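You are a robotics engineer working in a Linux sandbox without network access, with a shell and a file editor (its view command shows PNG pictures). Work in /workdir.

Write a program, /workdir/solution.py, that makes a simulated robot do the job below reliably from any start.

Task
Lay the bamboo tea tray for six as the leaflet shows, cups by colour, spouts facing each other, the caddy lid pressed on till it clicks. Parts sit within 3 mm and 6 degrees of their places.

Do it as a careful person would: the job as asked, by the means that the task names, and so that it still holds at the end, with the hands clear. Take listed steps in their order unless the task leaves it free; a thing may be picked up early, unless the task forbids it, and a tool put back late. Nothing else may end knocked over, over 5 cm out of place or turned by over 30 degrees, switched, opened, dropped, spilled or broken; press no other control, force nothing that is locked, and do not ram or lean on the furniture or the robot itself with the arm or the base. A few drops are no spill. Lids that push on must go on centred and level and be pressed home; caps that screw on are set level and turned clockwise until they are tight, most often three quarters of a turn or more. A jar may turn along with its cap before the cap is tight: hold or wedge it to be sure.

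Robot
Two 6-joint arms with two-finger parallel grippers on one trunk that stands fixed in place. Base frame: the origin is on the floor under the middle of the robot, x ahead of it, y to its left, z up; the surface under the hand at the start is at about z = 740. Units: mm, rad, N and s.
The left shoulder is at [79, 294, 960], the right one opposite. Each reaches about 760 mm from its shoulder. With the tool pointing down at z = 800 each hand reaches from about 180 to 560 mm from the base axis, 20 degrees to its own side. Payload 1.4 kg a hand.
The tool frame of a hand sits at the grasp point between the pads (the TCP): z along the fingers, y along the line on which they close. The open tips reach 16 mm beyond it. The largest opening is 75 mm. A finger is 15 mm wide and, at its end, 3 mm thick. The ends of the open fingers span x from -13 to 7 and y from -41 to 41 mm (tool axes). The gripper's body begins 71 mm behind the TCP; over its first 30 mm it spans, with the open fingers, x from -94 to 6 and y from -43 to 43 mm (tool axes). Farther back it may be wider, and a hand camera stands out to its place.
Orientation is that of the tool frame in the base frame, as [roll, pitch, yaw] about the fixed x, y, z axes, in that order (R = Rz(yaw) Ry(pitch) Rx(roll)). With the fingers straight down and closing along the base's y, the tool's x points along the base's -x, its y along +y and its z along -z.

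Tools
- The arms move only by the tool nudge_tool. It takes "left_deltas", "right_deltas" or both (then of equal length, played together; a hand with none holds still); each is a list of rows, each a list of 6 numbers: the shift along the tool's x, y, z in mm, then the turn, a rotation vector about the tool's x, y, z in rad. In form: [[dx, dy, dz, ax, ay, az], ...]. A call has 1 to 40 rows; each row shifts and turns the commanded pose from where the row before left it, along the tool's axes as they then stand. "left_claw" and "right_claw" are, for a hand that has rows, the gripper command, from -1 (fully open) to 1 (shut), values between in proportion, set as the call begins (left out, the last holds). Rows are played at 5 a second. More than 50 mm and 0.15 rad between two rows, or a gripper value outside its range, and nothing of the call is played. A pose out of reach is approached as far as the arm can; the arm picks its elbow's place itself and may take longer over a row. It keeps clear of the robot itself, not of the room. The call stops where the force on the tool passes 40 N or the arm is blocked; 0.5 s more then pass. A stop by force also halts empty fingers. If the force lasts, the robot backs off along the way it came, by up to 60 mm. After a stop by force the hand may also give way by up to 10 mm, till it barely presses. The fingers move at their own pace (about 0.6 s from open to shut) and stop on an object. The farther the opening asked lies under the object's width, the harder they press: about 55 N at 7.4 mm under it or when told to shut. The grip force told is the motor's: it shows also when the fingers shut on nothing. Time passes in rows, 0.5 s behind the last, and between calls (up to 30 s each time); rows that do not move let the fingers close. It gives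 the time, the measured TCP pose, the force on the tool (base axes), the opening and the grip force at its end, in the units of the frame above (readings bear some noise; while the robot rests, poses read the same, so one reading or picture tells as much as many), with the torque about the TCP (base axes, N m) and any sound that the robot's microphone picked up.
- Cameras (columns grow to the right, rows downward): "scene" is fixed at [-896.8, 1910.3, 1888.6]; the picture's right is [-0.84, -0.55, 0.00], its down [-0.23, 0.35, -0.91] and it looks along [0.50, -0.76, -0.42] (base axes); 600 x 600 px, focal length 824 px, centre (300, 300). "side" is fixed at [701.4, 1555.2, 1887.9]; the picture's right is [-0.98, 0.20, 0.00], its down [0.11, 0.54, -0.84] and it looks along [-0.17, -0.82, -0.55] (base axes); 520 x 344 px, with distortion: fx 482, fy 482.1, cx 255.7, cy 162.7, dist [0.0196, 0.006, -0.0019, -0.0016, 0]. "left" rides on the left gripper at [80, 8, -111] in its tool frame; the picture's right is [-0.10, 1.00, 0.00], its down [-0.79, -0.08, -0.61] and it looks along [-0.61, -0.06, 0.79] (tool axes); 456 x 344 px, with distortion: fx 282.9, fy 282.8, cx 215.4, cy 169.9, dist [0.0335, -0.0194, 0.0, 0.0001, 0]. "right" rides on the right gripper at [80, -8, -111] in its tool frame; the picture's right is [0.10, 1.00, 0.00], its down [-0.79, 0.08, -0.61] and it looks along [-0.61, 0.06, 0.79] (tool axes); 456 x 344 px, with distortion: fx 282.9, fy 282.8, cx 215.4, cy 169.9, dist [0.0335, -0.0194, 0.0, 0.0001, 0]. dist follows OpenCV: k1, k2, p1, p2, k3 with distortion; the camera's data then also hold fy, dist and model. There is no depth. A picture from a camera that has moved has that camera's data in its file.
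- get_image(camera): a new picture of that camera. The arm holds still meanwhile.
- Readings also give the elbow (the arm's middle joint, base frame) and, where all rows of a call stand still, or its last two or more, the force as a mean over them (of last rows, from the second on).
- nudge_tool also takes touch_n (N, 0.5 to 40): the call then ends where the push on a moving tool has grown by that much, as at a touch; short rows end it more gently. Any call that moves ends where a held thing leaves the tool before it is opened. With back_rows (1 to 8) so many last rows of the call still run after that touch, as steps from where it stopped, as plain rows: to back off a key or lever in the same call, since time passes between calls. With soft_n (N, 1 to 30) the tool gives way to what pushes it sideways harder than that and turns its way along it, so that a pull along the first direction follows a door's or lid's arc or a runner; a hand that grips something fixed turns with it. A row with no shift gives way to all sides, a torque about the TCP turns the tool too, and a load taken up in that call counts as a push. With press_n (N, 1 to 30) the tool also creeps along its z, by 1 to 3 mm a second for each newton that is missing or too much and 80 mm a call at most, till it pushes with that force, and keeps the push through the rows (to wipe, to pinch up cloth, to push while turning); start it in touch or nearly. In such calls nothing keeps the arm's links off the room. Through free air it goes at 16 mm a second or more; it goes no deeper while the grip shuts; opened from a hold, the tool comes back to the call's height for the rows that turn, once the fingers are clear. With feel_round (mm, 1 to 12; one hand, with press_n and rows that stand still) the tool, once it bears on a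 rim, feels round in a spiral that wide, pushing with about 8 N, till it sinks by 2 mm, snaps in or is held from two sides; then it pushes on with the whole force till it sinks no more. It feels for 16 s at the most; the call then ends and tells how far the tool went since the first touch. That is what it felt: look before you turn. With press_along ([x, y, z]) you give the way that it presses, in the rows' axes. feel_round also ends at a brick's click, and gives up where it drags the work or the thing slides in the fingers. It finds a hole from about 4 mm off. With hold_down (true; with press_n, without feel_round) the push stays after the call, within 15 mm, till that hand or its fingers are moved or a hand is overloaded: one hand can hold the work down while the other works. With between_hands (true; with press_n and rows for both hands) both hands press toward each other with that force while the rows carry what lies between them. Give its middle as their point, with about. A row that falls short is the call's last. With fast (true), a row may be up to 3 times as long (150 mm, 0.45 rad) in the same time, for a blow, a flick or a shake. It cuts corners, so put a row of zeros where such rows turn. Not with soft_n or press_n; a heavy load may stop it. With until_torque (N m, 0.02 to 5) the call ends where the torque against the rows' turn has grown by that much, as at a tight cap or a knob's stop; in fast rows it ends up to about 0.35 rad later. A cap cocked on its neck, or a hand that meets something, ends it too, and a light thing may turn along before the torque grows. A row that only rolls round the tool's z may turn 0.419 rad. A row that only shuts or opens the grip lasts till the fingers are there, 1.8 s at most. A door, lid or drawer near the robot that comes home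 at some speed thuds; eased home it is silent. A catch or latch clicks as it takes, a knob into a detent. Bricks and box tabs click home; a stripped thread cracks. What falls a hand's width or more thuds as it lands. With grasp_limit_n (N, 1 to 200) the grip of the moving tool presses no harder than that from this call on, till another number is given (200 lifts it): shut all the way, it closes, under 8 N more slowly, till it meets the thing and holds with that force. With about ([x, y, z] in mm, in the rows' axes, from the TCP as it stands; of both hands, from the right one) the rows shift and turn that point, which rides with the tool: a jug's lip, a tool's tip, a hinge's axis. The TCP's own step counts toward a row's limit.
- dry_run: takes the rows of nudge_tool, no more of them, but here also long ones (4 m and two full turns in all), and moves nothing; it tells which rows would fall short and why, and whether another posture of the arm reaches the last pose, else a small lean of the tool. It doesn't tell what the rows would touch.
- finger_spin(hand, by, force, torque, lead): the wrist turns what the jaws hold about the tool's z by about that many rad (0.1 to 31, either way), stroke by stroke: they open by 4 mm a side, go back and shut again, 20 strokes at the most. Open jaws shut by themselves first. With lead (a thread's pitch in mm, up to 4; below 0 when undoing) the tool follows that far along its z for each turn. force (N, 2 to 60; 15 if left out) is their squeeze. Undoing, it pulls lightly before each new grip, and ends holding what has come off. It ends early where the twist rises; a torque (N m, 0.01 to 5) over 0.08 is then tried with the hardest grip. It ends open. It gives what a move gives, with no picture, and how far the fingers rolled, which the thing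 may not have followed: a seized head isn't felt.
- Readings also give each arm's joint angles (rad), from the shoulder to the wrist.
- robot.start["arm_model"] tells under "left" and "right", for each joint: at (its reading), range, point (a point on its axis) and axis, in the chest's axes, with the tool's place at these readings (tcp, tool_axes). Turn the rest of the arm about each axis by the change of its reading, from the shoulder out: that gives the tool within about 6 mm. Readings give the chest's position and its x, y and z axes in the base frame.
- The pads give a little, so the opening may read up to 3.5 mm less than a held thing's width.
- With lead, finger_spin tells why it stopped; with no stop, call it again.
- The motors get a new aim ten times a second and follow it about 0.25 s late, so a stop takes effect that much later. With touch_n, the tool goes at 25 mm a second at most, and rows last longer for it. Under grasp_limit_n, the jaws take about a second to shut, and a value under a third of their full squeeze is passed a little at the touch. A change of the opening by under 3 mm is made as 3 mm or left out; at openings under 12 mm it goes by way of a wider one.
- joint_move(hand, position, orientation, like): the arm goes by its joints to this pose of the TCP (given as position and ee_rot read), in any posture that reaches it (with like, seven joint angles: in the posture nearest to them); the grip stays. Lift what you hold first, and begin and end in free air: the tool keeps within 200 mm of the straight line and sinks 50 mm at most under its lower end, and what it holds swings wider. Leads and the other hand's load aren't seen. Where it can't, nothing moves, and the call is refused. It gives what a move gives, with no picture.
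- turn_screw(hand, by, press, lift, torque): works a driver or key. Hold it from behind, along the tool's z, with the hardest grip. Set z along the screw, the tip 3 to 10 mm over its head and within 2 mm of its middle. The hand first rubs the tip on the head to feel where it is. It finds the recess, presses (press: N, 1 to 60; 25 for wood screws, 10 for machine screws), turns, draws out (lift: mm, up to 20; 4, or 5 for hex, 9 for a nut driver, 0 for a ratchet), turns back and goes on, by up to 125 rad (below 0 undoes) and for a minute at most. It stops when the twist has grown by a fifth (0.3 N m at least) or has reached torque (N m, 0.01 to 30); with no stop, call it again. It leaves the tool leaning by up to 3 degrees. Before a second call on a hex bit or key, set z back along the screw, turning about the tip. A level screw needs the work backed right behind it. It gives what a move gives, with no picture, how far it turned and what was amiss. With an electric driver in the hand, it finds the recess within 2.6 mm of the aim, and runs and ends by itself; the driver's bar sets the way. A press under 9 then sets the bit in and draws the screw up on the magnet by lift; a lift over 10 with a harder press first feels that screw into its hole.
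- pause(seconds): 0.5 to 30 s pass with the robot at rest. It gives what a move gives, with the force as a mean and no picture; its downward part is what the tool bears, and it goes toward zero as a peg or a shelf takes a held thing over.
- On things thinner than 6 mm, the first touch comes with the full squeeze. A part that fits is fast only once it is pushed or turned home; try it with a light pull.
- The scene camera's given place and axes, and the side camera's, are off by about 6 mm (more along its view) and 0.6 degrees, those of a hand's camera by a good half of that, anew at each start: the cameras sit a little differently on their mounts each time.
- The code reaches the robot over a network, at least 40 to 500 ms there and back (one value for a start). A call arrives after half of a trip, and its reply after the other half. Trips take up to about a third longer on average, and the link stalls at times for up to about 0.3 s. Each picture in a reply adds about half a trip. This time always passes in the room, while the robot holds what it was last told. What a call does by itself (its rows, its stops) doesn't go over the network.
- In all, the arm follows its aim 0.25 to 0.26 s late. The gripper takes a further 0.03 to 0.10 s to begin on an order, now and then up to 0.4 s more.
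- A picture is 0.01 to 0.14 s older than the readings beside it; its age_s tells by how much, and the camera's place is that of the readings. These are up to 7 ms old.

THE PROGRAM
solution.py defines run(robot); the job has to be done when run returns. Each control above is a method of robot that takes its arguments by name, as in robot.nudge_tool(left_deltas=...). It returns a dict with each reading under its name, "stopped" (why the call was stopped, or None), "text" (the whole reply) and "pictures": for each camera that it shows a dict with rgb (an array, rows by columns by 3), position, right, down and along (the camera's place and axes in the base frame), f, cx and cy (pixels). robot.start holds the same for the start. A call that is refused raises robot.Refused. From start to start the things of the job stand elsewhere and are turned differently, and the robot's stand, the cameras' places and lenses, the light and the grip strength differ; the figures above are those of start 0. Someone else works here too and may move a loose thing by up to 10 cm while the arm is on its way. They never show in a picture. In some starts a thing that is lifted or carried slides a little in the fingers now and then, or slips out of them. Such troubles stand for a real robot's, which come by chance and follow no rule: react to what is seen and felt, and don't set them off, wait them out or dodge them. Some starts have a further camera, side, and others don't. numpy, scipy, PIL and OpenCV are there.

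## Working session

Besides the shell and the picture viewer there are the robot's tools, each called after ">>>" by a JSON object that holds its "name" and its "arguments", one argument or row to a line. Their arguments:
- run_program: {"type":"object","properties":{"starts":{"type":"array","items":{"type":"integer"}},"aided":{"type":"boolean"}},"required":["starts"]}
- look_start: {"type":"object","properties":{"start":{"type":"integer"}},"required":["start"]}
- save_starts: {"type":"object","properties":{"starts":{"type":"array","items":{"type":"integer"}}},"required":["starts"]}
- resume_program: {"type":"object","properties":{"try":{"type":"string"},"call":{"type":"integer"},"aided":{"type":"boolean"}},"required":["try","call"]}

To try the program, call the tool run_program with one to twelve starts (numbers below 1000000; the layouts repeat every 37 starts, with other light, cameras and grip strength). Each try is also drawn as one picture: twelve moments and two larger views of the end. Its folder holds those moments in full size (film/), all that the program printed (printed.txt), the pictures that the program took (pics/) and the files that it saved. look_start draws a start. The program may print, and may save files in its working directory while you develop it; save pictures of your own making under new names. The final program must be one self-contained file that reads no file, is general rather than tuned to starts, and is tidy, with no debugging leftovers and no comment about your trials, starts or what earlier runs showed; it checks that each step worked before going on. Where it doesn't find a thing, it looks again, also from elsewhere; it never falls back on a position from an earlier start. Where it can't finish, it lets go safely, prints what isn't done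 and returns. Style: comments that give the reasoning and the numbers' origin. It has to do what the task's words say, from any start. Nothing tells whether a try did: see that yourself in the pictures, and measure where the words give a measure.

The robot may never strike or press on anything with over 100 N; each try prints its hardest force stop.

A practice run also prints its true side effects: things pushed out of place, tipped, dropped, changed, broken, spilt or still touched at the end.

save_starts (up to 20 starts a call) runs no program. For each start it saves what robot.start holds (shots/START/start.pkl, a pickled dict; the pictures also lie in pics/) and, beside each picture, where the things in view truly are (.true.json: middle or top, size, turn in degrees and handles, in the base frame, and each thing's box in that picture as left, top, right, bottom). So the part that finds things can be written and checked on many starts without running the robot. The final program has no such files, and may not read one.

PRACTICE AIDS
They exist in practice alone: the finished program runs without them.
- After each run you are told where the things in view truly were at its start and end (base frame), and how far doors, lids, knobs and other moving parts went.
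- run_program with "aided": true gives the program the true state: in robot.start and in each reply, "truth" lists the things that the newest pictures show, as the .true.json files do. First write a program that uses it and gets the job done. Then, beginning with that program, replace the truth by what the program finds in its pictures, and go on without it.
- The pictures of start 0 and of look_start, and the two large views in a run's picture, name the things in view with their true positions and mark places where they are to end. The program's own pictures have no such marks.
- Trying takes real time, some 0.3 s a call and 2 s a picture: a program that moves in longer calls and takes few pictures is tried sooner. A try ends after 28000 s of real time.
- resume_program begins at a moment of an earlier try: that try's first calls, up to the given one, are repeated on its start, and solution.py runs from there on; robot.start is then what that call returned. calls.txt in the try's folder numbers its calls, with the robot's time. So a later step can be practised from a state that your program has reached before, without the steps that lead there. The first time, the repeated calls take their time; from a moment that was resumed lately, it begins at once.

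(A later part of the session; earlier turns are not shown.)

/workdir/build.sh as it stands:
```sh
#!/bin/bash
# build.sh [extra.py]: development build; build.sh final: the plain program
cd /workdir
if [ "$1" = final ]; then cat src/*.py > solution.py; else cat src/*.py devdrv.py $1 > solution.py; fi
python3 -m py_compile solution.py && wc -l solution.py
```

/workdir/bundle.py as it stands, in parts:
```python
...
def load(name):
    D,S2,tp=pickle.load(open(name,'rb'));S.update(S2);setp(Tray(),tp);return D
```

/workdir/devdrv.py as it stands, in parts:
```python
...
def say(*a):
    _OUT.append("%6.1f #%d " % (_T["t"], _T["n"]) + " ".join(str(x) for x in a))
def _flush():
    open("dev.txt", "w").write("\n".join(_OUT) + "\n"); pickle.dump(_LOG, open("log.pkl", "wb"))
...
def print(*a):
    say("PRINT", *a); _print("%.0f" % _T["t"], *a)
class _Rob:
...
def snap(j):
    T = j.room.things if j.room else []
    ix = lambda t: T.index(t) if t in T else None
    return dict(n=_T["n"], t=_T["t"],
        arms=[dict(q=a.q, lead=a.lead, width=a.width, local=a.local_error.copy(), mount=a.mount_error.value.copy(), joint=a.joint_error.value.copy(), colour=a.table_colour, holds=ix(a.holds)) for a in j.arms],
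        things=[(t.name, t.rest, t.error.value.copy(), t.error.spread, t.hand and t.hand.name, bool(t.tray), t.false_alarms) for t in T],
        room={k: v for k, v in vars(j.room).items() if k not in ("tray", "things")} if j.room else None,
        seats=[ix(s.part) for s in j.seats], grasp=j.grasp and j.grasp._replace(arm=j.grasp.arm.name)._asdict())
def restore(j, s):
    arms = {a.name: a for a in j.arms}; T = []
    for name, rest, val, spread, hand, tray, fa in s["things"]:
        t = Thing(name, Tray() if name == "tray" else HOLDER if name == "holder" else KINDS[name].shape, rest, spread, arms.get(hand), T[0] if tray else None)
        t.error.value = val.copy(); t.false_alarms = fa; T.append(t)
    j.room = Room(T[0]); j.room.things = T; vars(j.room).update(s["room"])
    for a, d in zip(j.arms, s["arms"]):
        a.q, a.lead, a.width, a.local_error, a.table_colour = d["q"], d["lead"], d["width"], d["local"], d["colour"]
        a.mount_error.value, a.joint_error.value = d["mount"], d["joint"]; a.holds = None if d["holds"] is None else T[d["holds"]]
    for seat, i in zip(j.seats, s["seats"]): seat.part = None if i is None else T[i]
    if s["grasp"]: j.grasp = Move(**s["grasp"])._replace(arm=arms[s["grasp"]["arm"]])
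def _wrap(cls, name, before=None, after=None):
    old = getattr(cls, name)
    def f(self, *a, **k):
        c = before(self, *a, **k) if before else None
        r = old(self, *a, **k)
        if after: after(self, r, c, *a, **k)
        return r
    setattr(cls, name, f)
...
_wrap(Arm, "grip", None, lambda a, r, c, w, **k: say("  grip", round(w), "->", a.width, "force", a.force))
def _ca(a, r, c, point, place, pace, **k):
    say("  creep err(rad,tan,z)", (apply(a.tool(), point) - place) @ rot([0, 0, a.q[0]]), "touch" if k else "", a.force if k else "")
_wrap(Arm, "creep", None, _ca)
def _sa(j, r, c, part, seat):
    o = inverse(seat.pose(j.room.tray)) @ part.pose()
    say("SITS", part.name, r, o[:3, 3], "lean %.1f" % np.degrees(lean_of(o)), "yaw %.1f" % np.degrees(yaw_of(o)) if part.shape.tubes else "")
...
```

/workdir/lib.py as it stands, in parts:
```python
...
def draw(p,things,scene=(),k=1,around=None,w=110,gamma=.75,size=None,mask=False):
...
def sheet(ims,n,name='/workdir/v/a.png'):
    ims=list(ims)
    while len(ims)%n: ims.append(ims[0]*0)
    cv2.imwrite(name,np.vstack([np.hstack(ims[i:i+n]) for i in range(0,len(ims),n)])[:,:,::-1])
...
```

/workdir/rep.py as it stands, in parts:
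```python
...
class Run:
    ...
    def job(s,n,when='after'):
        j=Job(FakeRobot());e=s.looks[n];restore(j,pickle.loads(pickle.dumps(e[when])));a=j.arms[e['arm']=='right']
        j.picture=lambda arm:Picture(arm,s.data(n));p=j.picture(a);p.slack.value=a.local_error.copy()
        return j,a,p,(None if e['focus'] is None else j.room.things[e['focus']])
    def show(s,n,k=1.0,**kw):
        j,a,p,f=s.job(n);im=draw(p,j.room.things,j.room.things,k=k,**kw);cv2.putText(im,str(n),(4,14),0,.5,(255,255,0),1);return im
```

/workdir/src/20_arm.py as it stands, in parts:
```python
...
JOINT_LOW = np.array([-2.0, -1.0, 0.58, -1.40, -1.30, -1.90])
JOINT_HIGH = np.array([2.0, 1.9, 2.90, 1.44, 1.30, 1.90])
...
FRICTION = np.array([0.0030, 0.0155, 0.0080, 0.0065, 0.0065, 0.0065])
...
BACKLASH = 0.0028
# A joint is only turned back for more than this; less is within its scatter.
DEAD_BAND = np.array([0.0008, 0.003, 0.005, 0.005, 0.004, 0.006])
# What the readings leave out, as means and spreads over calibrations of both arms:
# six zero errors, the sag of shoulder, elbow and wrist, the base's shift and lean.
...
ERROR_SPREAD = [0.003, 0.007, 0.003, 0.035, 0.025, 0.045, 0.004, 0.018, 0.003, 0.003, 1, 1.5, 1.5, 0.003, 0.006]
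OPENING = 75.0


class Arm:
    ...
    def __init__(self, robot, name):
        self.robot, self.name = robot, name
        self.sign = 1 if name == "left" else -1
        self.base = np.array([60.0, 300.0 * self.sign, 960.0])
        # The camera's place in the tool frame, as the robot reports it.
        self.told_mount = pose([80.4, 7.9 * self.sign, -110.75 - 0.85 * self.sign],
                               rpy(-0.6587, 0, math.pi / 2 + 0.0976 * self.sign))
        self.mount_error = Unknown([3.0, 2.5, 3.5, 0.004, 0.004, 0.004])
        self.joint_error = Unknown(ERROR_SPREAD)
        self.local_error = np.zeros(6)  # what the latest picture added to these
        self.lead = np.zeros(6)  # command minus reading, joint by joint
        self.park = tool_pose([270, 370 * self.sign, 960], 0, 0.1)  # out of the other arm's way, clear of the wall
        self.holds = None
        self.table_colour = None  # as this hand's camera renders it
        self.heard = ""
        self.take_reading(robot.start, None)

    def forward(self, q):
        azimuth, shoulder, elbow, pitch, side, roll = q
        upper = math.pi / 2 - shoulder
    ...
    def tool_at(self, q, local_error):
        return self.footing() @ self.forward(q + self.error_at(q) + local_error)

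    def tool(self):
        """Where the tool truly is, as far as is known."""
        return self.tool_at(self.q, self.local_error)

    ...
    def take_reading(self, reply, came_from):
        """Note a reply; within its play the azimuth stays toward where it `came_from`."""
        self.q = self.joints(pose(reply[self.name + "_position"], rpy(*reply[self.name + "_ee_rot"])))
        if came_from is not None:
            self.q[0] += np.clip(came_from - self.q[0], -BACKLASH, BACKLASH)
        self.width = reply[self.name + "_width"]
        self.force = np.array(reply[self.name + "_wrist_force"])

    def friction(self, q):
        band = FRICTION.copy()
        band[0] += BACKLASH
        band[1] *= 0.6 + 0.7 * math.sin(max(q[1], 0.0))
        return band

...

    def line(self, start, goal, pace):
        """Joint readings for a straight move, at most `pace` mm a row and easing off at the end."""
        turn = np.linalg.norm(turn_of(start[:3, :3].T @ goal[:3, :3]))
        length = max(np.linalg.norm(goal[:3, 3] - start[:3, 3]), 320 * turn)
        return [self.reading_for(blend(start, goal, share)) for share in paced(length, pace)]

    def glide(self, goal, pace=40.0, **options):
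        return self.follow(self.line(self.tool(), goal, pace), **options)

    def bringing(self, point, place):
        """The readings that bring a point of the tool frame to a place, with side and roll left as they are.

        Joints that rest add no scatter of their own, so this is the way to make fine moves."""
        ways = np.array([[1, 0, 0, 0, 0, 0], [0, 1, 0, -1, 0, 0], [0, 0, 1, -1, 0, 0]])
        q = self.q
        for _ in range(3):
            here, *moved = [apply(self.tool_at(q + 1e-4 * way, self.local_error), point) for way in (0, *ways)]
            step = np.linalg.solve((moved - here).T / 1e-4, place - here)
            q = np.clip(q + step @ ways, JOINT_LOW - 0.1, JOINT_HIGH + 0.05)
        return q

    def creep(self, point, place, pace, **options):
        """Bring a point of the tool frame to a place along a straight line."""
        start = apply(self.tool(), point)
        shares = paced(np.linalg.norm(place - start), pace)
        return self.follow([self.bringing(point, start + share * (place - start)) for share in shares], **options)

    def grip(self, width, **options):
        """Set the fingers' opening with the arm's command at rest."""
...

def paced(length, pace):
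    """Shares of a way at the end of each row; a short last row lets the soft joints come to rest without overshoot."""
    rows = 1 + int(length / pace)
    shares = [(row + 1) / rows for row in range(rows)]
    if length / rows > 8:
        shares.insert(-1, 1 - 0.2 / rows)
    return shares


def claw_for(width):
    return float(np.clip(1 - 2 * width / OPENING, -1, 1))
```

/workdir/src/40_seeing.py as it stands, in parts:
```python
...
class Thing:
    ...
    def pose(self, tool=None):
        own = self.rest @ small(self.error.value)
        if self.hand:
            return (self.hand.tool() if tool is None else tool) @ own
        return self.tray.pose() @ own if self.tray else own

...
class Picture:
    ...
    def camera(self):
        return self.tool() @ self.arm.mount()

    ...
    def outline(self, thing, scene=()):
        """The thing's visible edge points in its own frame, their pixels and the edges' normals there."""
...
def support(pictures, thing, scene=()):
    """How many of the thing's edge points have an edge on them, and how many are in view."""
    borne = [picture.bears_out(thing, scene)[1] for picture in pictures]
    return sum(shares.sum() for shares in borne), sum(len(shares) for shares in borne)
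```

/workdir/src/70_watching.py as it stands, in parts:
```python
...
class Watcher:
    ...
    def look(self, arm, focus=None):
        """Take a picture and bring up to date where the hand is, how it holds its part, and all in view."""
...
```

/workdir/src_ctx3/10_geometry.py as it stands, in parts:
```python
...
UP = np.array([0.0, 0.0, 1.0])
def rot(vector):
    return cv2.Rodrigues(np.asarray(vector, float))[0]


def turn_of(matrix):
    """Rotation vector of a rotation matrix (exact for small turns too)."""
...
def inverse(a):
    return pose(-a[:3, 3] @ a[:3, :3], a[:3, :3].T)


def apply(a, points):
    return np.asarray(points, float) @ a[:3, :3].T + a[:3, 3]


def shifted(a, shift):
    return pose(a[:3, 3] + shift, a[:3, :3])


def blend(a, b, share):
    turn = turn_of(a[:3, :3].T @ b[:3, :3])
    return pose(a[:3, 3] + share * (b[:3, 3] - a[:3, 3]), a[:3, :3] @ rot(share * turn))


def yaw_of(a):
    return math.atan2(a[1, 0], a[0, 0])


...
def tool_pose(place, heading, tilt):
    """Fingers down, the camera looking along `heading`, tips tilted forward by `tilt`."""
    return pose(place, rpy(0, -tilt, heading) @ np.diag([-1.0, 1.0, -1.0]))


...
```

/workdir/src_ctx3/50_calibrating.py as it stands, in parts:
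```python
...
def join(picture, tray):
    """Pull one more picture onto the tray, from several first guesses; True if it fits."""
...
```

```bash
cd /workdir && grep -v "joints allow" runs/012_start0/dev.txt | cut -c1-170 | awk '($1>655 && $1<690) || ($1>866 && $1<875)' | grep -v creep; cat > y1.py <<'EOF'
from rep import *
r=Run('012_start0')
ims=[]
for n in (222,224,550,413):
    if n in r.looks:
        j,a,p,f=r.job(n);S=j.room.things
        print(n,[(t.name,'%d/%d'%support([p],t,S)) for t in S if support([p],t,S)[1]>12])
        ims.append(r.show(n,1.4))
sheet(ims,2)
EOF
rm -f v/a.png; python3 y1.py
```

```text
 659.5 #411   grip 0 -> 47.3 force [ 0.2 -0.1  1.4]
 665.1 #414   look tool[0.1 1.  0.6] held[-0.9 -0.4 -1.6][ 0.6  2.2 -0.2] sup 51/63 | over seat(rad,tan,z)[ 5.9 -8.1 25.1] lean 1.9 tray 77/84 
 667.2 #416   look tool[ 0.6 -1.2 -1.4] held[-0.  -0.   0.1][-0.1 -0.8  0. ] sup 53/67 | over seat(rad,tan,z)[-3.9 -6.3 19.6] lean 0.2 tray 79/88 
 669.2 #418   look tool[0.4 0.5 0.6] held[-0.  0.  0.][ 0.   0.2 -0. ] sup 56/66 | over seat(rad,tan,z)[-2.6 -2.   2. ] lean 0.8 tray 79/87 
 672.7 #421   look tool[ 0.1 -0.   0.2] held[ 0.2 -0.2 -0.2][ 0.3  0.2 -0.1] sup 57/64 | over seat(rad,tan,z)[ 1.5 -2.5  3.7] lean 0.2 tray 77/85 
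 675.9 #424   look tool[ 0.  -0.1 -0.1] held[-0.1 -0.   0.1][-0.  -0.1 -0. ] sup 58/66 | over seat(rad,tan,z)[ 3.  -1.3  4. ] lean 0.3 tray 74/81 
 679.4 #427   look tool[-0.1  0.3 -0. ] held[ 0.   0.  -0.1][ 0.2 -0.1 -0.1] sup 56/65 | over seat(rad,tan,z)[-2.4 -0.2  4.4] lean 0.2 tray 75/86 
 682.6 #430   look tool[ 1.  -0.8  0.2] held[-0.  -0.   0.1][-0.  0.  0.] sup 55/66 | over seat(rad,tan,z)[ 1.8 -1.5  6.4] lean 0.2 tray 76/82 
 685.9 #433   look tool[-0.8  0.6 -0.3] held[ 0.1  0.2 -0. ][-0.1 -0.   0. ] sup 54/66 | over seat(rad,tan,z)[1.5 5.9 6.4] lean 0.1 tray 70/78 
 688.9 #434 PRINT the green cup does not go into its seat
 688.9 #434 PLAN green cup [396.5  89.6 824.4] right cost 1.6 tilt 0.30 via [ 420. -340.  740.]
 867.9 #547   grip 0 -> 48.9 force [0.4 0.4 1. ]
 873.0 #550   look tool[ 0.  -0.1 -0.2] held[-1.8  0.2 -1.6][-0.7  0.7  0.1] sup 47/65 | over seat(rad,tan,z)[  8.1 -18.6  24.5] lean 0.8 tray 32/74 
 873.0 #550 PRINT the place has been moved
 873.0 #550 PLAN green cup [332.6  -9.4 796.9] right cost 1.1 tilt 0.10 via [ 500. -320.  740.]
222 [('tray', '182/247'), ('holder', '50/62'), ('pitcher', '18/45'), ('caddy', '142/181'), ('stand', '15/19'), ('stand', '14/23'), ('white cup', '12/14'), ('strainer', '32/46')]
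224 [('tray', '162/231'), ('holder', '32/43'), ('teapot', '16/25'), ('pitcher', '50/64'), ('caddy', '100/119'), ('stand', '41/48'), ('stand', '37/43'), ('stand', '14/16'), ('white cup', '17/23'), ('blue cup', '27/31'), ('strainer', '62/76'), ('teapot lid', '12/20')]
550 [('tray', '32/74'), ('teapot', '4/15'), ('pitcher', '36/55'), ('stand', '72/96'), ('stand', '23/24'), ('stand', '5/23'), ('stand', '21/38'), ('stand', '8/21'), ('stand', '35/42'), ('blue cup', '42/49'), ('white cup', '14/25'), ('blue cup', '35/40'), ('green cup', '47/65'), ('green cup', '9/27'), ('strainer', '9/20')]
```

View /workdir/v/a.png

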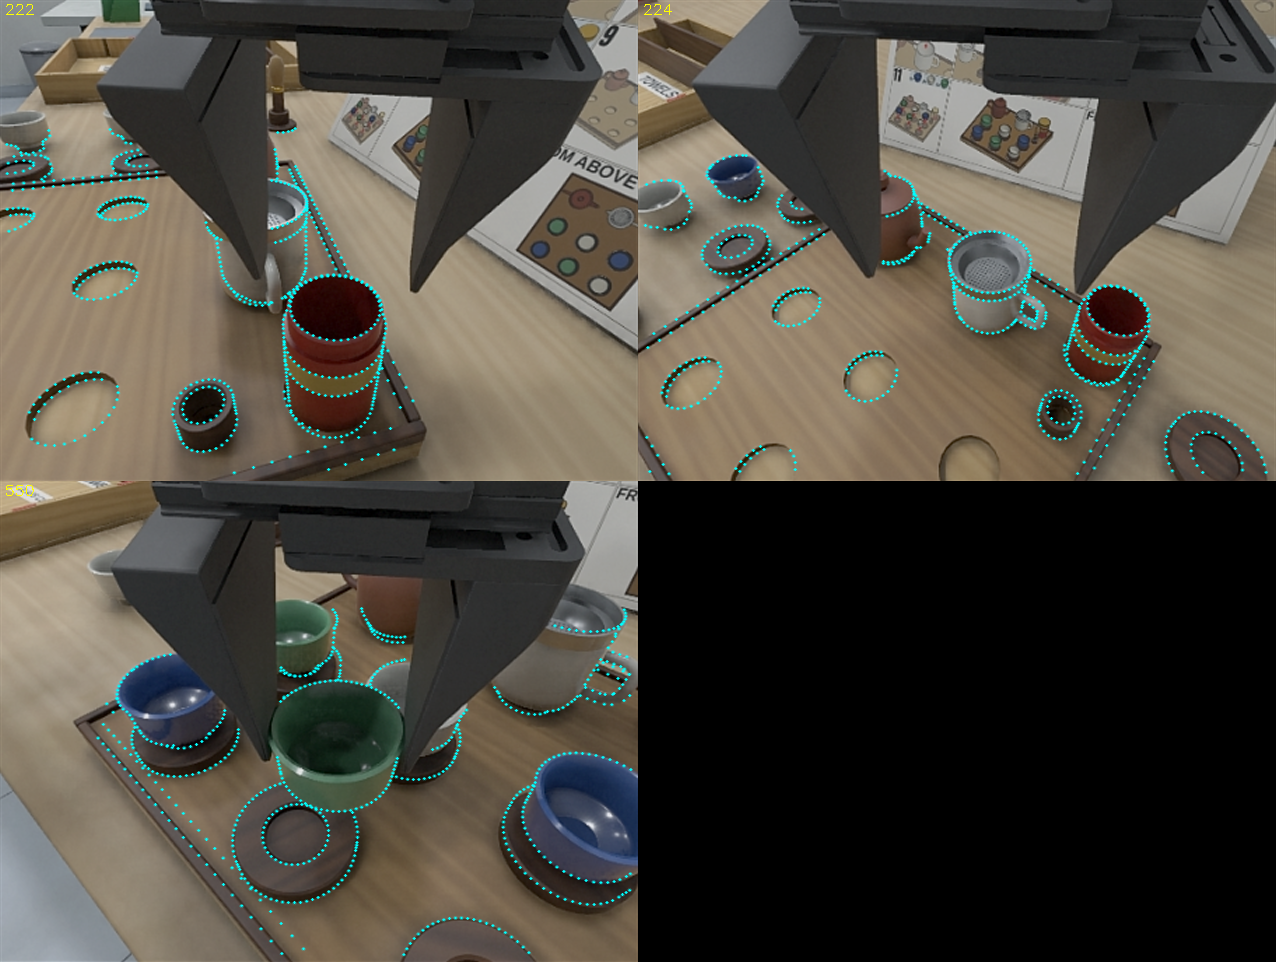

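```bash
cd /workdir && cat > y1.py <<'EOF'
from rep import *
r=Run('012_start0')
j,a,p,f=r.job(550,'before');S=j.room.things;tray=S[0]
print(tray.error.value,tray.error.spread, a.local_error*1000)
sup=lambda:[(t.name,'%d/%d'%support([p],t,S)) for t in S if support([p],t,S)[1]>12]
print(sup())
ims=[draw(p,S,S,k=1.4)]
iv=[t for t in S if not t.hand and len(p.outline(t,S)[0])>=12]
fit([p],iv,[p.slack],COARSE[2:],S);print((p.tool()-a.tool())[:3,3],p.slack.value*1000,sup())
ims.append(draw(p,S,S,k=1.4))
sheet(ims,2)
import collections
st=collections.defaultdict(list)
for n in sorted(r.looks)[::3]:
    j,a,p,f=r.job(n);S=j.room.things
    for t in S:
        fo,to=support([p],t,S)
        if to>=25 and (t is S[0] or np.linalg.norm(p.camera()[:3,3]-t.pose()[:3,3])<400): st[t.name].append((fo/to,to,n))
for k,v in st.items(): v.sort();print(k,len(v),[('%.2f'%a,b,c) for a,b,c in v[:4]],'med %.2f'%v[len(v)//2][0])
EOF
rm -f v/a.png; python3 y1.py
```

```text
[ 0.56  0.17 -0.    0.    0.    0.  ] [1.5  1.5  0.1  0.   0.   0.01] [0. 0. 0. 0. 0. 0.]
[('tray', '11/75'), ('teapot', '2/13'), ('pitcher', '21/45'), ('stand', '16/72'), ('stand', '9/47'), ('stand', '6/20'), ('stand', '10/41'), ('stand', '9/30'), ('stand', '13/37'), ('blue cup', '10/43'), ('white cup', '5/29'), ('blue cup', '7/28'), ('green cup', '16/65'), ('green cup', '4/29'), ('strainer', '7/27')]
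[-0.1  -0.12 -0.12] [ 0.22  0.19  0.23  0.25 -0.64  0.23] [('tray', '11/75'), ('pitcher', '19/45'), ('stand', '16/72'), ('stand', '9/47'), ('stand', '6/21'), ('stand', '11/41'), ('stand', '9/30'), ('stand', '13/37'), ('blue cup', '11/43'), ('white cup', '5/29'), ('blue cup', '8/28'), ('green cup', '16/65'), ('green cup', '5/28'), ('strainer', '5/26')]
teapot 29 [('0.58', 31, 314), ('0.61', 37, 302), ('0.65', 67, 327), ('0.68', 34, 183)] med 0.73
brush stand 3 [('0.97', 55, 302), ('0.97', 26, 272), ('0.98', 42, 43)] med 0.97
blue cup 13 [('0.80', 25, 349), ('0.81', 40, 302), ('0.82', 59, 523), ('0.84', 72, 500)] med 0.85
brush 7 [('0.57', 47, 349), ('0.73', 61, 284), ('0.82', 63, 293), ('0.82', 32, 509)] med 0.82
tray 48 [('0.51', 147, 335), ('0.53', 160, 327), ('0.61', 66, 478), ('0.62', 69, 233)] med 0.78
infuser 5 [('0.78', 147, 76), ('0.79', 147, 67), ('0.81', 59, 106), ('0.83', 41, 97)] med 0.81
teapot lid 5 [('0.57', 25, 433), ('0.63', 34, 327), ('0.78', 27, 478), ('0.92', 65, 106)] med 0.78
pitcher 28 [('0.28', 27, 567), ('0.40', 45, 222), ('0.45', 26, 576), ('0.54', 25, 212)] med 0.72
stand 102 [('0.46', 96, 449), ('0.50', 46, 383), ('0.51', 105, 349), ('0.52', 47, 335)] med 0.79
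strainer 13 [('0.71', 46, 222), ('0.73', 103, 158), ('0.74', 103, 167), ('0.75', 103, 150)] med 0.83
caddy 13 [('0.73', 145, 263), ('0.74', 99, 293), ('0.74', 97, 284), ('0.77', 38, 349)] med 0.81
caddy lid 6 [('0.74', 26, 492), ('0.93', 57, 263), ('0.93', 43, 284), ('0.93', 45, 293)] med 0.93
holder 7 [('0.73', 51, 250), ('0.74', 51, 263), ('0.76', 38, 241), ('0.79', 53, 293)] med 0.79
green cup 15 [('0.72', 67, 552), ('0.73', 66, 449), ('0.74', 47, 478), ('0.78', 60, 284)] med 0.83
white cup 19 [('0.64', 58, 358), ('0.70', 51, 449), ('0.71', 36, 433), ('0.72', 52, 416)] med 0.84
```

View /workdir/v/a.png

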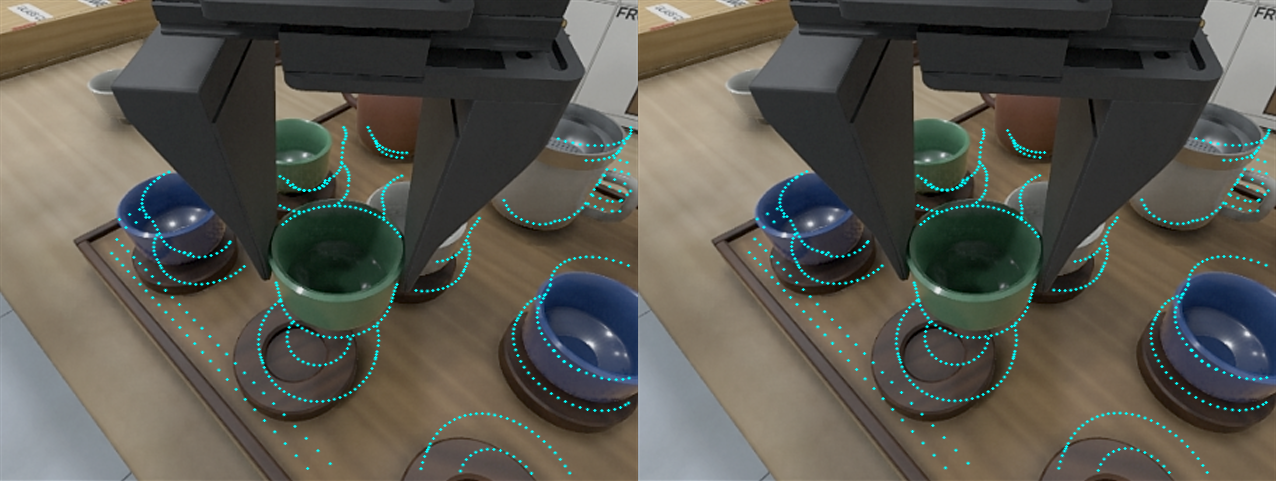

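```bash
cd /workdir && cat > y1.py <<'EOF'
from rep import *
r=Run('012_start0')
for n in sorted(r.looks):
    if n>500 or n<60:
        j,a,p,f=r.job(n);t=j.room.tray.pose();print(n,a.name,t[:2,3],'%.2f'%np.degrees(yaw_of(t)),'%d/%d'%support([p],j.room.tray,j.room.things),a.tool()[:3,3],a.local_error*1000)
EOF
python3 y1.py | awk 'NR<3 || NR>10'; grep -i "tray" runs/012_start0/printed.txt | head; ls runs/012_start0; sed -n 545,552p runs/012_start0/calls.txt
```

```text
43 left [409.52  -7.83] -93.02 0/0 [424.76 385.48 834.99] [-1.84  0.52  0.72  0.81 -1.26  0.5 ]
50 left [409.85  -7.9 ] -93.10 164/219 [497.72  87.12 827.72] [ 0.1   0.84  0.21 -1.08  1.93  0.2 ]
523 left [411.2   -7.59] -93.01 136/166 [317.07  98.77 835.93] [1.51 2.22 1.76 1.31 2.58 0.4 ]
525 left [411.29  -6.99] -92.91 142/168 [314.64  95.5  833.87] [2.02 2.83 2.23 1.92 0.15 1.2 ]
527 left [411.06  -7.29] -92.87 141/161 [316.36  92.2  815.29] [ 2.89  2.54  2.16  2.81 -0.03  2.33]
530 left [411.07  -7.2 ] -92.90 141/157 [314.84  92.99 813.92] [ 3.79  2.55  2.29  3.72 -0.15  3.3 ]
533 left [411.32  -7.04] -92.92 142/162 [313.63  90.33 813.68] [ 4.45  1.55  1.68  4.21 -1.45  4.15]
536 left [411.17  -6.88] -93.00 142/159 [315.32  92.66 812.59] [ 5.37  1.9   2.01  5.15 -1.48  4.65]
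540 left [411.01  -5.97] -93.04 136/154 [316.17  91.51 854.14] [5.75 1.35 1.28 4.48 0.09 5.26]
543 right [424.49  -8.39] -92.62 22/35 [ 330.88 -316.12  824.96] [ 0.83  0.29  0.36  0.28  1.06 -0.11]
550 right [416.7   -6.98] -93.05 32/74 [328.78 -12.14 835.26] [ 0.1   0.38  0.21 -0.1  -0.81 -0.  ]
552 right [416.7   -6.98] -93.05 4/10 [ 497.79 -310.79  799.78] [0. 0. 0. 0. 0. 0.]
558 right [416.7   -6.98] -93.05 0/0 [ 495.1  -317.71  824.87] [ 0.07  0.25  0.03 -0.23  0.34  0.07]
565 right [416.34  -6.79] -93.03 33/65 [316.61 -10.01 830.28] [-0.49  0.5   0.29 -0.02 -0.96  0.19]
567 right [410.68  -6.03] -93.18 61/65 [309.4   -5.37 808.21] [-0.52  0.93  0.61  0.2  -0.86  0.14]
570 right [410.5   -6.13] -93.20 62/66 [312.42  -5.6  810.28] [-0.52  0.96  0.58  0.08 -0.5  -0.02]
573 right [410.48  -6.3 ] -93.16 62/66 [309.6   -3.15 811.16] [-0.53  1.36  0.75 -0.05  0.52  0.04]
576 right [410.39  -6.38] -93.17 60/64 [309.06  -4.93 810.1 ] [-0.51  1.63  0.73 -0.55  1.61  0.04]
580 right [410.39  -6.92] -93.18 66/70 [307.87  -5.   845.89] [ 0.1   2.1   0.82 -0.88  1.21 -0.35]
583 left [410.89  -6.48] -93.22 23/30 [391.17 295.3  823.51] [-0.25  1.62  1.33  0.66  0.07  0.19]
590 left [410.61  -6.48] -92.99 53/66 [306.86 -85.57 831.48] [-0.5   1.45  0.97  0.6   0.58  1.09]
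592 left [410.47  -7.04] -93.11 49/63 [311.77 -86.54 832.1 ] [0.18 2.91 1.79 0.41 3.83 1.58]
594 left [410.56  -6.78] -93.14 62/81 [306.1  -90.33 810.81] [0.78 1.86 1.36 0.74 4.93 1.71]
597 left [410.54  -6.4 ] -93.14 57/80 [303.86 -90.51 812.43] [0.98 2.07 1.54 0.92 4.47 1.8 ]
601 left [410.91  -6.17] -93.09 69/83 [302.23 -91.22 852.49] [0.4  2.46 1.79 0.97 4.41 2.19]
968 The tray is laid.
calls.txt
dev.txt
film
film.png
log.pkl
pics
printed.txt
solution.py
545 865.0 s nudge_tool
546 866.1 s nudge_tool
547 867.9 s nudge_tool
548 870.0 s nudge_tool
549 873.0 s nudge_tool
550 873.2 s get_image
551 888.2 s nudge_tool
552 888.5 s get_image
```

```bash
cd /workdir && cp -r src src_ctx4 && python3 - <<'EOF'
s=open('src/20_arm.py').read()
s=s.replace('''# A joint is only turned back for more than this; less is within its scatter.
DEAD_BAND = np.array([0.0008, 0.003, 0.005, 0.005, 0.004, 0.006])
''','''SCATTER = 1.0  # mm; joints that stick and slip end equal moves about this far apart
''')
s=s.replace('''OPENING = 75.0
''','''OPENING = 75.0
ORIGIN = np.zeros(3)
''')
s=s.replace('''        self.lead = np.zeros(6)  # command minus reading, joint by joint
''','''        self.swing = 0.0  # the way in which the azimuth last turned
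''')
s=s.replace('''        self.take_reading(robot.start, None)

''','''        self.take_reading(robot.start, None)
        self.start_afresh()

''')
a=s.index('    def friction(self, q):');b=s.index('    def line(self, start, goal, pace):')
s=s[:a]+'''    def start_afresh(self):
        """The robot's commanded pose can't be read; at the start and after a stop it lies near the arm."""
        self.goal = self.q  # the readings that the command is to bring about
        self.command = self.forward(self.q)
        self.unsure = 100.0  # variance of the command's place, in square mm

    def lead(self, goal):
        """How far each joint's command has to lead on the way to the next goal.

        A joint at rest slowly creeps to its command, so only moving ones lead."""
        change = goal - self.goal
        if abs(change[0]) > 0.001:
            self.swing = np.sign(change[0])
        lead = FRICTION * np.clip(change / 0.003, -1, 1)
        lead[0] += BACKLASH * self.swing
        lead[1] *= 0.6 + 0.7 * math.sin(max(goal[1], 0.0))
        return lead

    def play(self, commands, **options):
        """Send commanded joint vectors as rows; False if the robot stopped early."""
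        rows, azimuth = [], self.q[0]
        for command in commands:
            # Drawn along on a longer leash than the true one, this ends on the side the joint came from.
            azimuth = np.clip(azimuth, command[0] - 0.012, command[0] + 0.012)
            start, goal = self.command, self.forward(command)
            step = inverse(start) @ goal
            parts = 1 + int(max(np.linalg.norm(step[:3, 3]) / 49, np.linalg.norm(turn_of(step[:3, :3])) / 0.147))
            for between in [blend(start, goal, (i + 1) / parts) for i in range(parts - 1)] + [goal]:
                step, self.command = inverse(self.command) @ between, between
                rows.append([*step[:3, 3].tolist(), *turn_of(step[:3, :3]).tolist()])
        return all(self.send(rows[first:first + 40], azimuth, **options) for first in range(0, len(rows), 40))

    def send(self, rows, came_from, claw=None, **options):
        if claw is not None:
            options[self.name + "_claw"] = claw
        reply = self.robot.nudge_tool(**{self.name + "_deltas": rows}, **options)
        self.take_reading(reply, came_from)
        self.heard = reply["text"]
        completed = not reply["stopped"] and "out of reach" not in reply["text"]
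        if not completed:
            self.start_afresh()
        return completed

    def follow(self, goals, touching=False, **options):
        """Move through these joint readings, one row each; False if the robot stopped early.

        What the arm misses its goal by is put down to the command, as far as scatter doesn't explain it.
        When `touching`, it may be kept from sinking and be bent a little, which says nothing about the command."""
        start, commands = self.forward(self.goal), []
        for goal in goals:
            commands.append(goal + self.lead(goal))
            self.goal = goal
        if not self.play(commands, **options):
            return False
        reached, meant, point = self.forward(self.q), self.forward(self.goal), self.foot()
        self.unsure += 0.15 + (0.015 * np.linalg.norm((meant - start)[:3, 3])) ** 2
        share = self.unsure / (self.unsure + SCATTER ** 2)
        self.unsure *= 1 - share
        miss, turn = apply(reached, point) - apply(meant, point), turn_of(reached[:3, :3] @ meant[:3, :3].T)
        if touching:
            miss[2] = min(miss[2], 0.0)
        elif np.linalg.norm(turn) > 0.015:  # less is within the wrist's friction
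            self.command = self.command @ pose(point) @ pose(axes=rot(share * turn @ meant[:3, :3])) @ pose(-point)
        self.command = shifted(self.command, share * miss)
        return True

    def foot(self):
        """The middle of the held part's underside in the tool frame, or else the TCP."""
        return self.holds.pose(np.eye(4))[:3, 3] if self.holds else ORIGIN

    def aim(self):
        """Where the tool is meant to be."""
        return self.tool_at(self.goal, self.local_error)

'''+s[b:]
a=s.index('    def glide(self');b=s.index('def paced(')
s=s[:a]+'''    def glide(self, goal, pace=40.0, **options):
        return self.follow(self.line(self.aim(), goal, pace), **options)

    def bringing(self, point, place):
        """The pose that brings a point of the tool frame to a place, with side and roll left as they are.

        Joints that rest add no scatter of their own, so this is the way to make fine moves."""
        ways = np.array([[1, 0, 0, 0, 0, 0], [0, 1, 0, -1, 0, 0], [0, 0, 1, -1, 0, 0]])
        q = self.goal
        for _ in range(3):
            here, *moved = [apply(self.tool_at(q + 1e-4 * way, self.local_error), point) for way in (0, *ways)]
            step = np.linalg.solve((moved - here).T / 1e-4, place - here)
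            q = np.clip(q + step @ ways, JOINT_LOW - 0.1, JOINT_HIGH + 0.05)
        return self.tool_at(q, self.local_error)

    def grip(self, width, **options):
        """Set the fingers' opening with the arm's command at rest."""
        self.send([[0.0] * 6], self.q[0], claw_for(width), **options)
        self.unsure += 4.0  # a part's weight lowers the hand by some mm


'''+s[b:]
open('src/20_arm.py','w').write(s)
s=open('devdrv.py').read()
s=s.replace('q=a.q, lead=a.lead,','q=a.q, goal=a.goal, command=a.command, unsure=a.unsure, swing=a.swing,')
s=s.replace('''        a.q, a.lead, a.width, a.local_error, a.table_colour = d["q"], d["lead"], d["width"], d["local"], d["colour"]
''','''        a.q, a.width, a.local_error, a.table_colour = d["q"], d["width"], d["local"], d["colour"]
        if "lead" in d: a.start_afresh(); a.command = a.forward(a.q + d["lead"])
        else: a.goal, a.command, a.unsure, a.swing = d["goal"], d["command"], d["unsure"], d["swing"]
''')
a=s.index('def _ca(');b=s.index('def _sa(')
s=s[:a]+'''def _ca(a, r, c, goals, touching=False, **k):
    e = (apply(a.tool(), a.foot()) - apply(a.aim(), a.foot())) @ rot([0, 0, a.q[0]])
    say("  move", len(goals), "err", e, "turn %.0f" % (1000 * np.linalg.norm(turn_of(a.tool()[:3, :3] @ a.aim()[:3, :3].T))), "touch %s" % a.force if touching else "")
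_wrap(Arm, "follow", None, _ca)
'''+s[b:]
open('devdrv.py','w').write(s)
EOF
grep -n "ORIGIN" src/80_handling.py | head -3; grep -n "joints allow" devdrv.py; cat runs/012_start0/calls.txt | sed -n 266,270p
cat > e9.py <<'EOF'
def jac(arm,q,point):
    here=arm.forward(q);J=[]
    for w in np.eye(6):
        m=arm.forward(q+1e-5*w);J.append(np.r_[(apply(m,point)-apply(here,point))/1e-5/1000,turn_of(m[:3,:3]@here[:3,:3].T)/1e-5])
    return np.array(J).T
def run(robot):
    R=_Rob(robot);full=pickle.load(open('/workdir/shots/0/start.pkl','rb')) if 0 else None
    try:
        j=Job(R);restore(j,SNAP);arm=j.arms[1];lid=[t for t in j.room.things if t.name=='caddy lid'][0]
        TIP=np.array([0,0,16.6]);top=apply(lid.pose(),14.5*UP)
        way=top[:2]-arm.base[:2];h=math.atan2(way[1],way[0])
        tool=tool_pose(top,h,0.18)@pose(-TIP)
        arm.glide(shifted(tool,30*UP),15,claw=1.0);j.look(arm,lid)
        top=apply(lid.pose(),14.5*UP)
        arm.glide(arm.bringing(TIP,top+14*UP),6);arm.glide(arm.bringing(TIP,top+6*UP),6)
        arm.glide(arm.bringing(TIP,top-2*UP),5,touching=True)
        say('tip',apply(arm.tool(),TIP)-top)
        K=np.array([80,80,80,10,10,10.]);q0=arm.goal.copy();J=jac(arm,q0,TIP);log=[]
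        old=arm.take_reading;raw={}
        def tr(r,c): raw.update(F=np.array(r['right_wrist_force']),T=np.array(r['right_wrist_torque']),text=r['text']);old(r,c)
        arm.take_reading=tr
        for F in (0,3,6,9,12,16,20,24):
            c=q0+(J[:3].T@[0,0,-F])/K
            ok=arm.play([c,c,c]);log.append(dict(F=F,c=c,q=arm.q,J=jac(arm,arm.q,ORIGIN),f=raw['F'],t=raw['T']))
            say(F,ok,'tip',apply(arm.tool(),TIP)-top,'F',raw['F'],'T',raw['T']*10,'dq',1000*(c-arm.q),'moved',1000*(arm.q-q0))
            if not ok or 'click' in raw['text']: say(raw['text']);break
        pickle.dump(log,open('k.pkl','wb'))
        for s in (.6,.3,0): arm.play([q0+s*(c-q0)])
        arm.glide(arm.bringing(TIP,top+30*UP),8);j.look(arm,lid)
        say(lid.pose()[:3,3]-j.seats[6].pose(j.room.tray)[:3,3])
    except Exception: say(traceback.format_exc())
    _flush()
EOF
cat > mksnap.py <<'EOF'
# mksnap.py run look_n|fill:seat [extra.py]  -> snap.py (embeds the snapshot)
import sys,pickle,base64,zlib
L=pickle.load(open(f'/workdir/runs/{sys.argv[1]}/log.pkl','rb'))
if sys.argv[2].startswith('fill:'): s=[e['before'] for e in L if e['kind']=='fill' and e['seat']==int(sys.argv[2][5:])][0]
else: s=[e['after'] for e in L if e['kind']=='look' and 'after' in e and e['after']['n']==int(sys.argv[2])][0]
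print('call',s['n'])
open('/workdir/snap.py','w').write('import base64,zlib\nSNAP=pickle.loads(zlib.decompress(base64.b64decode(%r)))\n_T["n"]=SNAP["n"]\n'%base64.b64encode(zlib.compress(pickle.dumps(s)))+''.join(open(f).read() for f in sys.argv[3:]))
EOF
python3 mksnap.py 012_start0 269 e9.py && ./build.sh snap.py
```

```text
6:ORIGIN = np.zeros(3)
38:            self.went(arm, arm.creep(ORIGIN, place + UP * max(12, above[2, 3] - place[2] - 20), 12))
39:            self.went(arm, arm.creep(ORIGIN, place + 8 * UP, 12))
266 425.3 s nudge_tool
267 426.5 s nudge_tool
268 428.6 s nudge_tool
269 428.9 s get_image
270 433.1 s nudge_tool
call 269
1981 solution.py
```

>>> {"name": "resume_program", "arguments": {
  "try": "012_start0",
  "call": 268
}}

```text
start 0: the program ran to its end; ended at 452 s after 18 calls; force stops 0; side effects: none; picture: runs/014_start0/film.png
truly, at the start (base frame, mm): bamboo tea tray middle [410.0, -7.0, 759.0], turned -93.0 degrees; cup stand middle [296.0, 208.0, 748.0], turned 172.0 degrees; green tea cup middle [410.0, -292.0, 758.0], turned 169.0 degrees; cup stand middle [292.0, -222.0, 748.0], turned -31.0 degrees; white tea cup middle [395.0, 297.0, 758.0], turned -95.0 degrees; cup stand middle [409.0, 195.0, 748.0], turned -91.0 degrees; blue tea cup middle [500.0, -293.0, 758.0], turned -90.0 degrees; cup stand middle [397.0, -211.0, 748.0], turned -91.0 degrees; blue tea cup middle [465.0, 278.0, 758.0], turned -85.0 degrees; cup stand middle [491.0, 198.0, 748.0], turned -86.0 degrees; green tea cup middle [328.0, -315.0, 758.0], turned 147.0 degrees; cup stand middle [490.0, -218.0, 748.0], turned -94.0 degrees; white tea cup middle [287.0, 294.0, 758.0], turned -109.0 degrees; clay teapot middle [425.0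, 388.0, 771.0], turned 16.0 degrees; tea infuser middle [308.0, 416.0, 762.0], turned -95.0 degrees; teapot lid middle [581.0, 226.0, 755.0], turned -87.0 degrees
truly, at the end (base frame, mm): bamboo tea tray middle [410.0, -7.0, 759.0], turned -93.0 degrees; cup stand middle [296.0, 208.0, 748.0], turned 172.0 degrees; green tea cup middle [410.0, -292.0, 758.0], turned 169.0 degrees; cup stand middle [292.0, -222.0, 748.0], turned -31.0 degrees; white tea cup middle [395.0, 297.0, 758.0], turned -95.0 degrees; cup stand middle [409.0, 195.0, 748.0], turned -91.0 degrees; blue tea cup middle [500.0, -293.0, 758.0], turned -90.0 degrees; cup stand middle [397.0, -211.0, 748.0], turned -91.0 degrees; blue tea cup middle [465.0, 278.0, 758.0], turned -85.0 degrees; cup stand middle [491.0, 198.0, 748.0], turned -86.0 degrees; green tea cup middle [328.0, -315.0, 758.0], turned 147.0 degrees; cup stand middle [490.0, -218.0, 748.0], turned -94.0 degrees; white tea cup middle [287.0, 294.0, 758.0], turned -109.0 degrees; clay teapot middle [496.0, 74.0, 787.0], turned -93.0 degrees; tea infuser middle [495.0, 72.0, 798.0], turned 152.0 degrees; teapot lid middle [496.0, 71.0, 829.0], turned -117.0 degrees
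```

```bash
cd /workdir && cat runs/014_start0/dev.txt | cut -c1-260
```

```text
 432.0 #270   move 13 err [-0.3  1.2  0. ] turn 8 
 432.0 #271   look tool[-0.   0.3 -0.2] focus[-0.1 -0.3 -0.2] sup 62/70 tray 59/91 
 434.1 #272   move 3 err [1.3 1.7 1.7] turn 13 
 435.3 #273   move 2 err [-0.4  1.6 -0.6] turn 11 
 436.4 #274   move 2 err [-0.1  1.6  1.3] turn 10 touch [-0.8  0.1  3.7]
 436.4 #274 tip [-0.6  1.6 -0.7]
 437.8 #275 0 True tip [-0.6  1.6 -0.1] F [-0.9 -0.4  1.5] T [-0.2 -0.3 -0.1] dq [ -1.6  10.9 -12.2   9.1  -5.2   0.7] moved [  1.6 -10.9  12.2  -9.1   5.2  -0.7]
 439.1 #276 3 True tip [-0.6  1.6 -1. ] F [-1.2  0.9  1.9] T [ 0.1 -0.3  0.3] dq [-1.6 25.  -0.6 10.1 -6.5  0.3] moved [ 1.6 -7.8 10.1 -8.1  5.1 -0.7]
 440.5 #277 6 True tip [-1.   1.4 -1.5] F [0.3 0.  5.7] T [-0.1  0.   0.3] dq [-1.6 42.5  6.2 13.3 -8.   0.4] moved [ 1.6 -8.2 12.9 -9.4  5.1 -1.2]
 441.8 #278 9 True tip [-1.3  1.3 -2.6] F [-0.5 -0.3  7.4] T [-0.2  0.2  0.1] dq [-1.6 58.1 14.4 16.4 -9.3 -0.4] moved [  1.6  -6.5  14.3 -10.5   4.9  -0.7]
 443.2 #279 12 True tip [-1.9  0.8 -3.5] F [ 0.  -0.4  9.5] T [-0.2  0.3 -0.2] dq [-1.6 72.  26.3 14.3 -9.5 -0.8] moved [ 1.6 -3.3 12.  -6.5  3.7 -0.7]
 444.6 #280   REPLY None ['heard: snap']
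 444.6 #280 16 True tip [-1.9  1.1 -4.5] F [-0.1  0.3 13.3] T [-0.2  0.2 -0.3] dq [ -1.6  93.5  37.4  19.8 -13.5  -1. ] moved [ 1.6 -2.  13.6 -9.3  5.8 -1. ]
 446.0 #281 20 True tip [-1.7  1.  -5.2] F [ 0.2  1.  18.5] T [0.2 0.2 0.1] dq [ -1.6 109.8  59.5  15.7 -14.3  -1.7] moved [ 1.6  4.7  4.2 -2.7  4.6 -0.8]
 447.4 #282 24 True tip [-2.7  0.6 -6.7] F [ 0.5  1.2 22.8] T [-0.4  0.7  0.1] dq [ -1.6 133.4  64.6  22.4 -16.1  -2.2] moved [ 1.6  4.  11.9 -6.7  4.4 -0.8]
 451.9 #286   move 5 err [-1.3  1.6 -2.6] turn 7 
 451.9 #287   look tool[-0.2  0.1 -0.9] focus[ 0.2  0.2 -1.2] sup 57/69 tray 56/88 
 451.9 #287 [-0.1 -0.1 -0.1]
```

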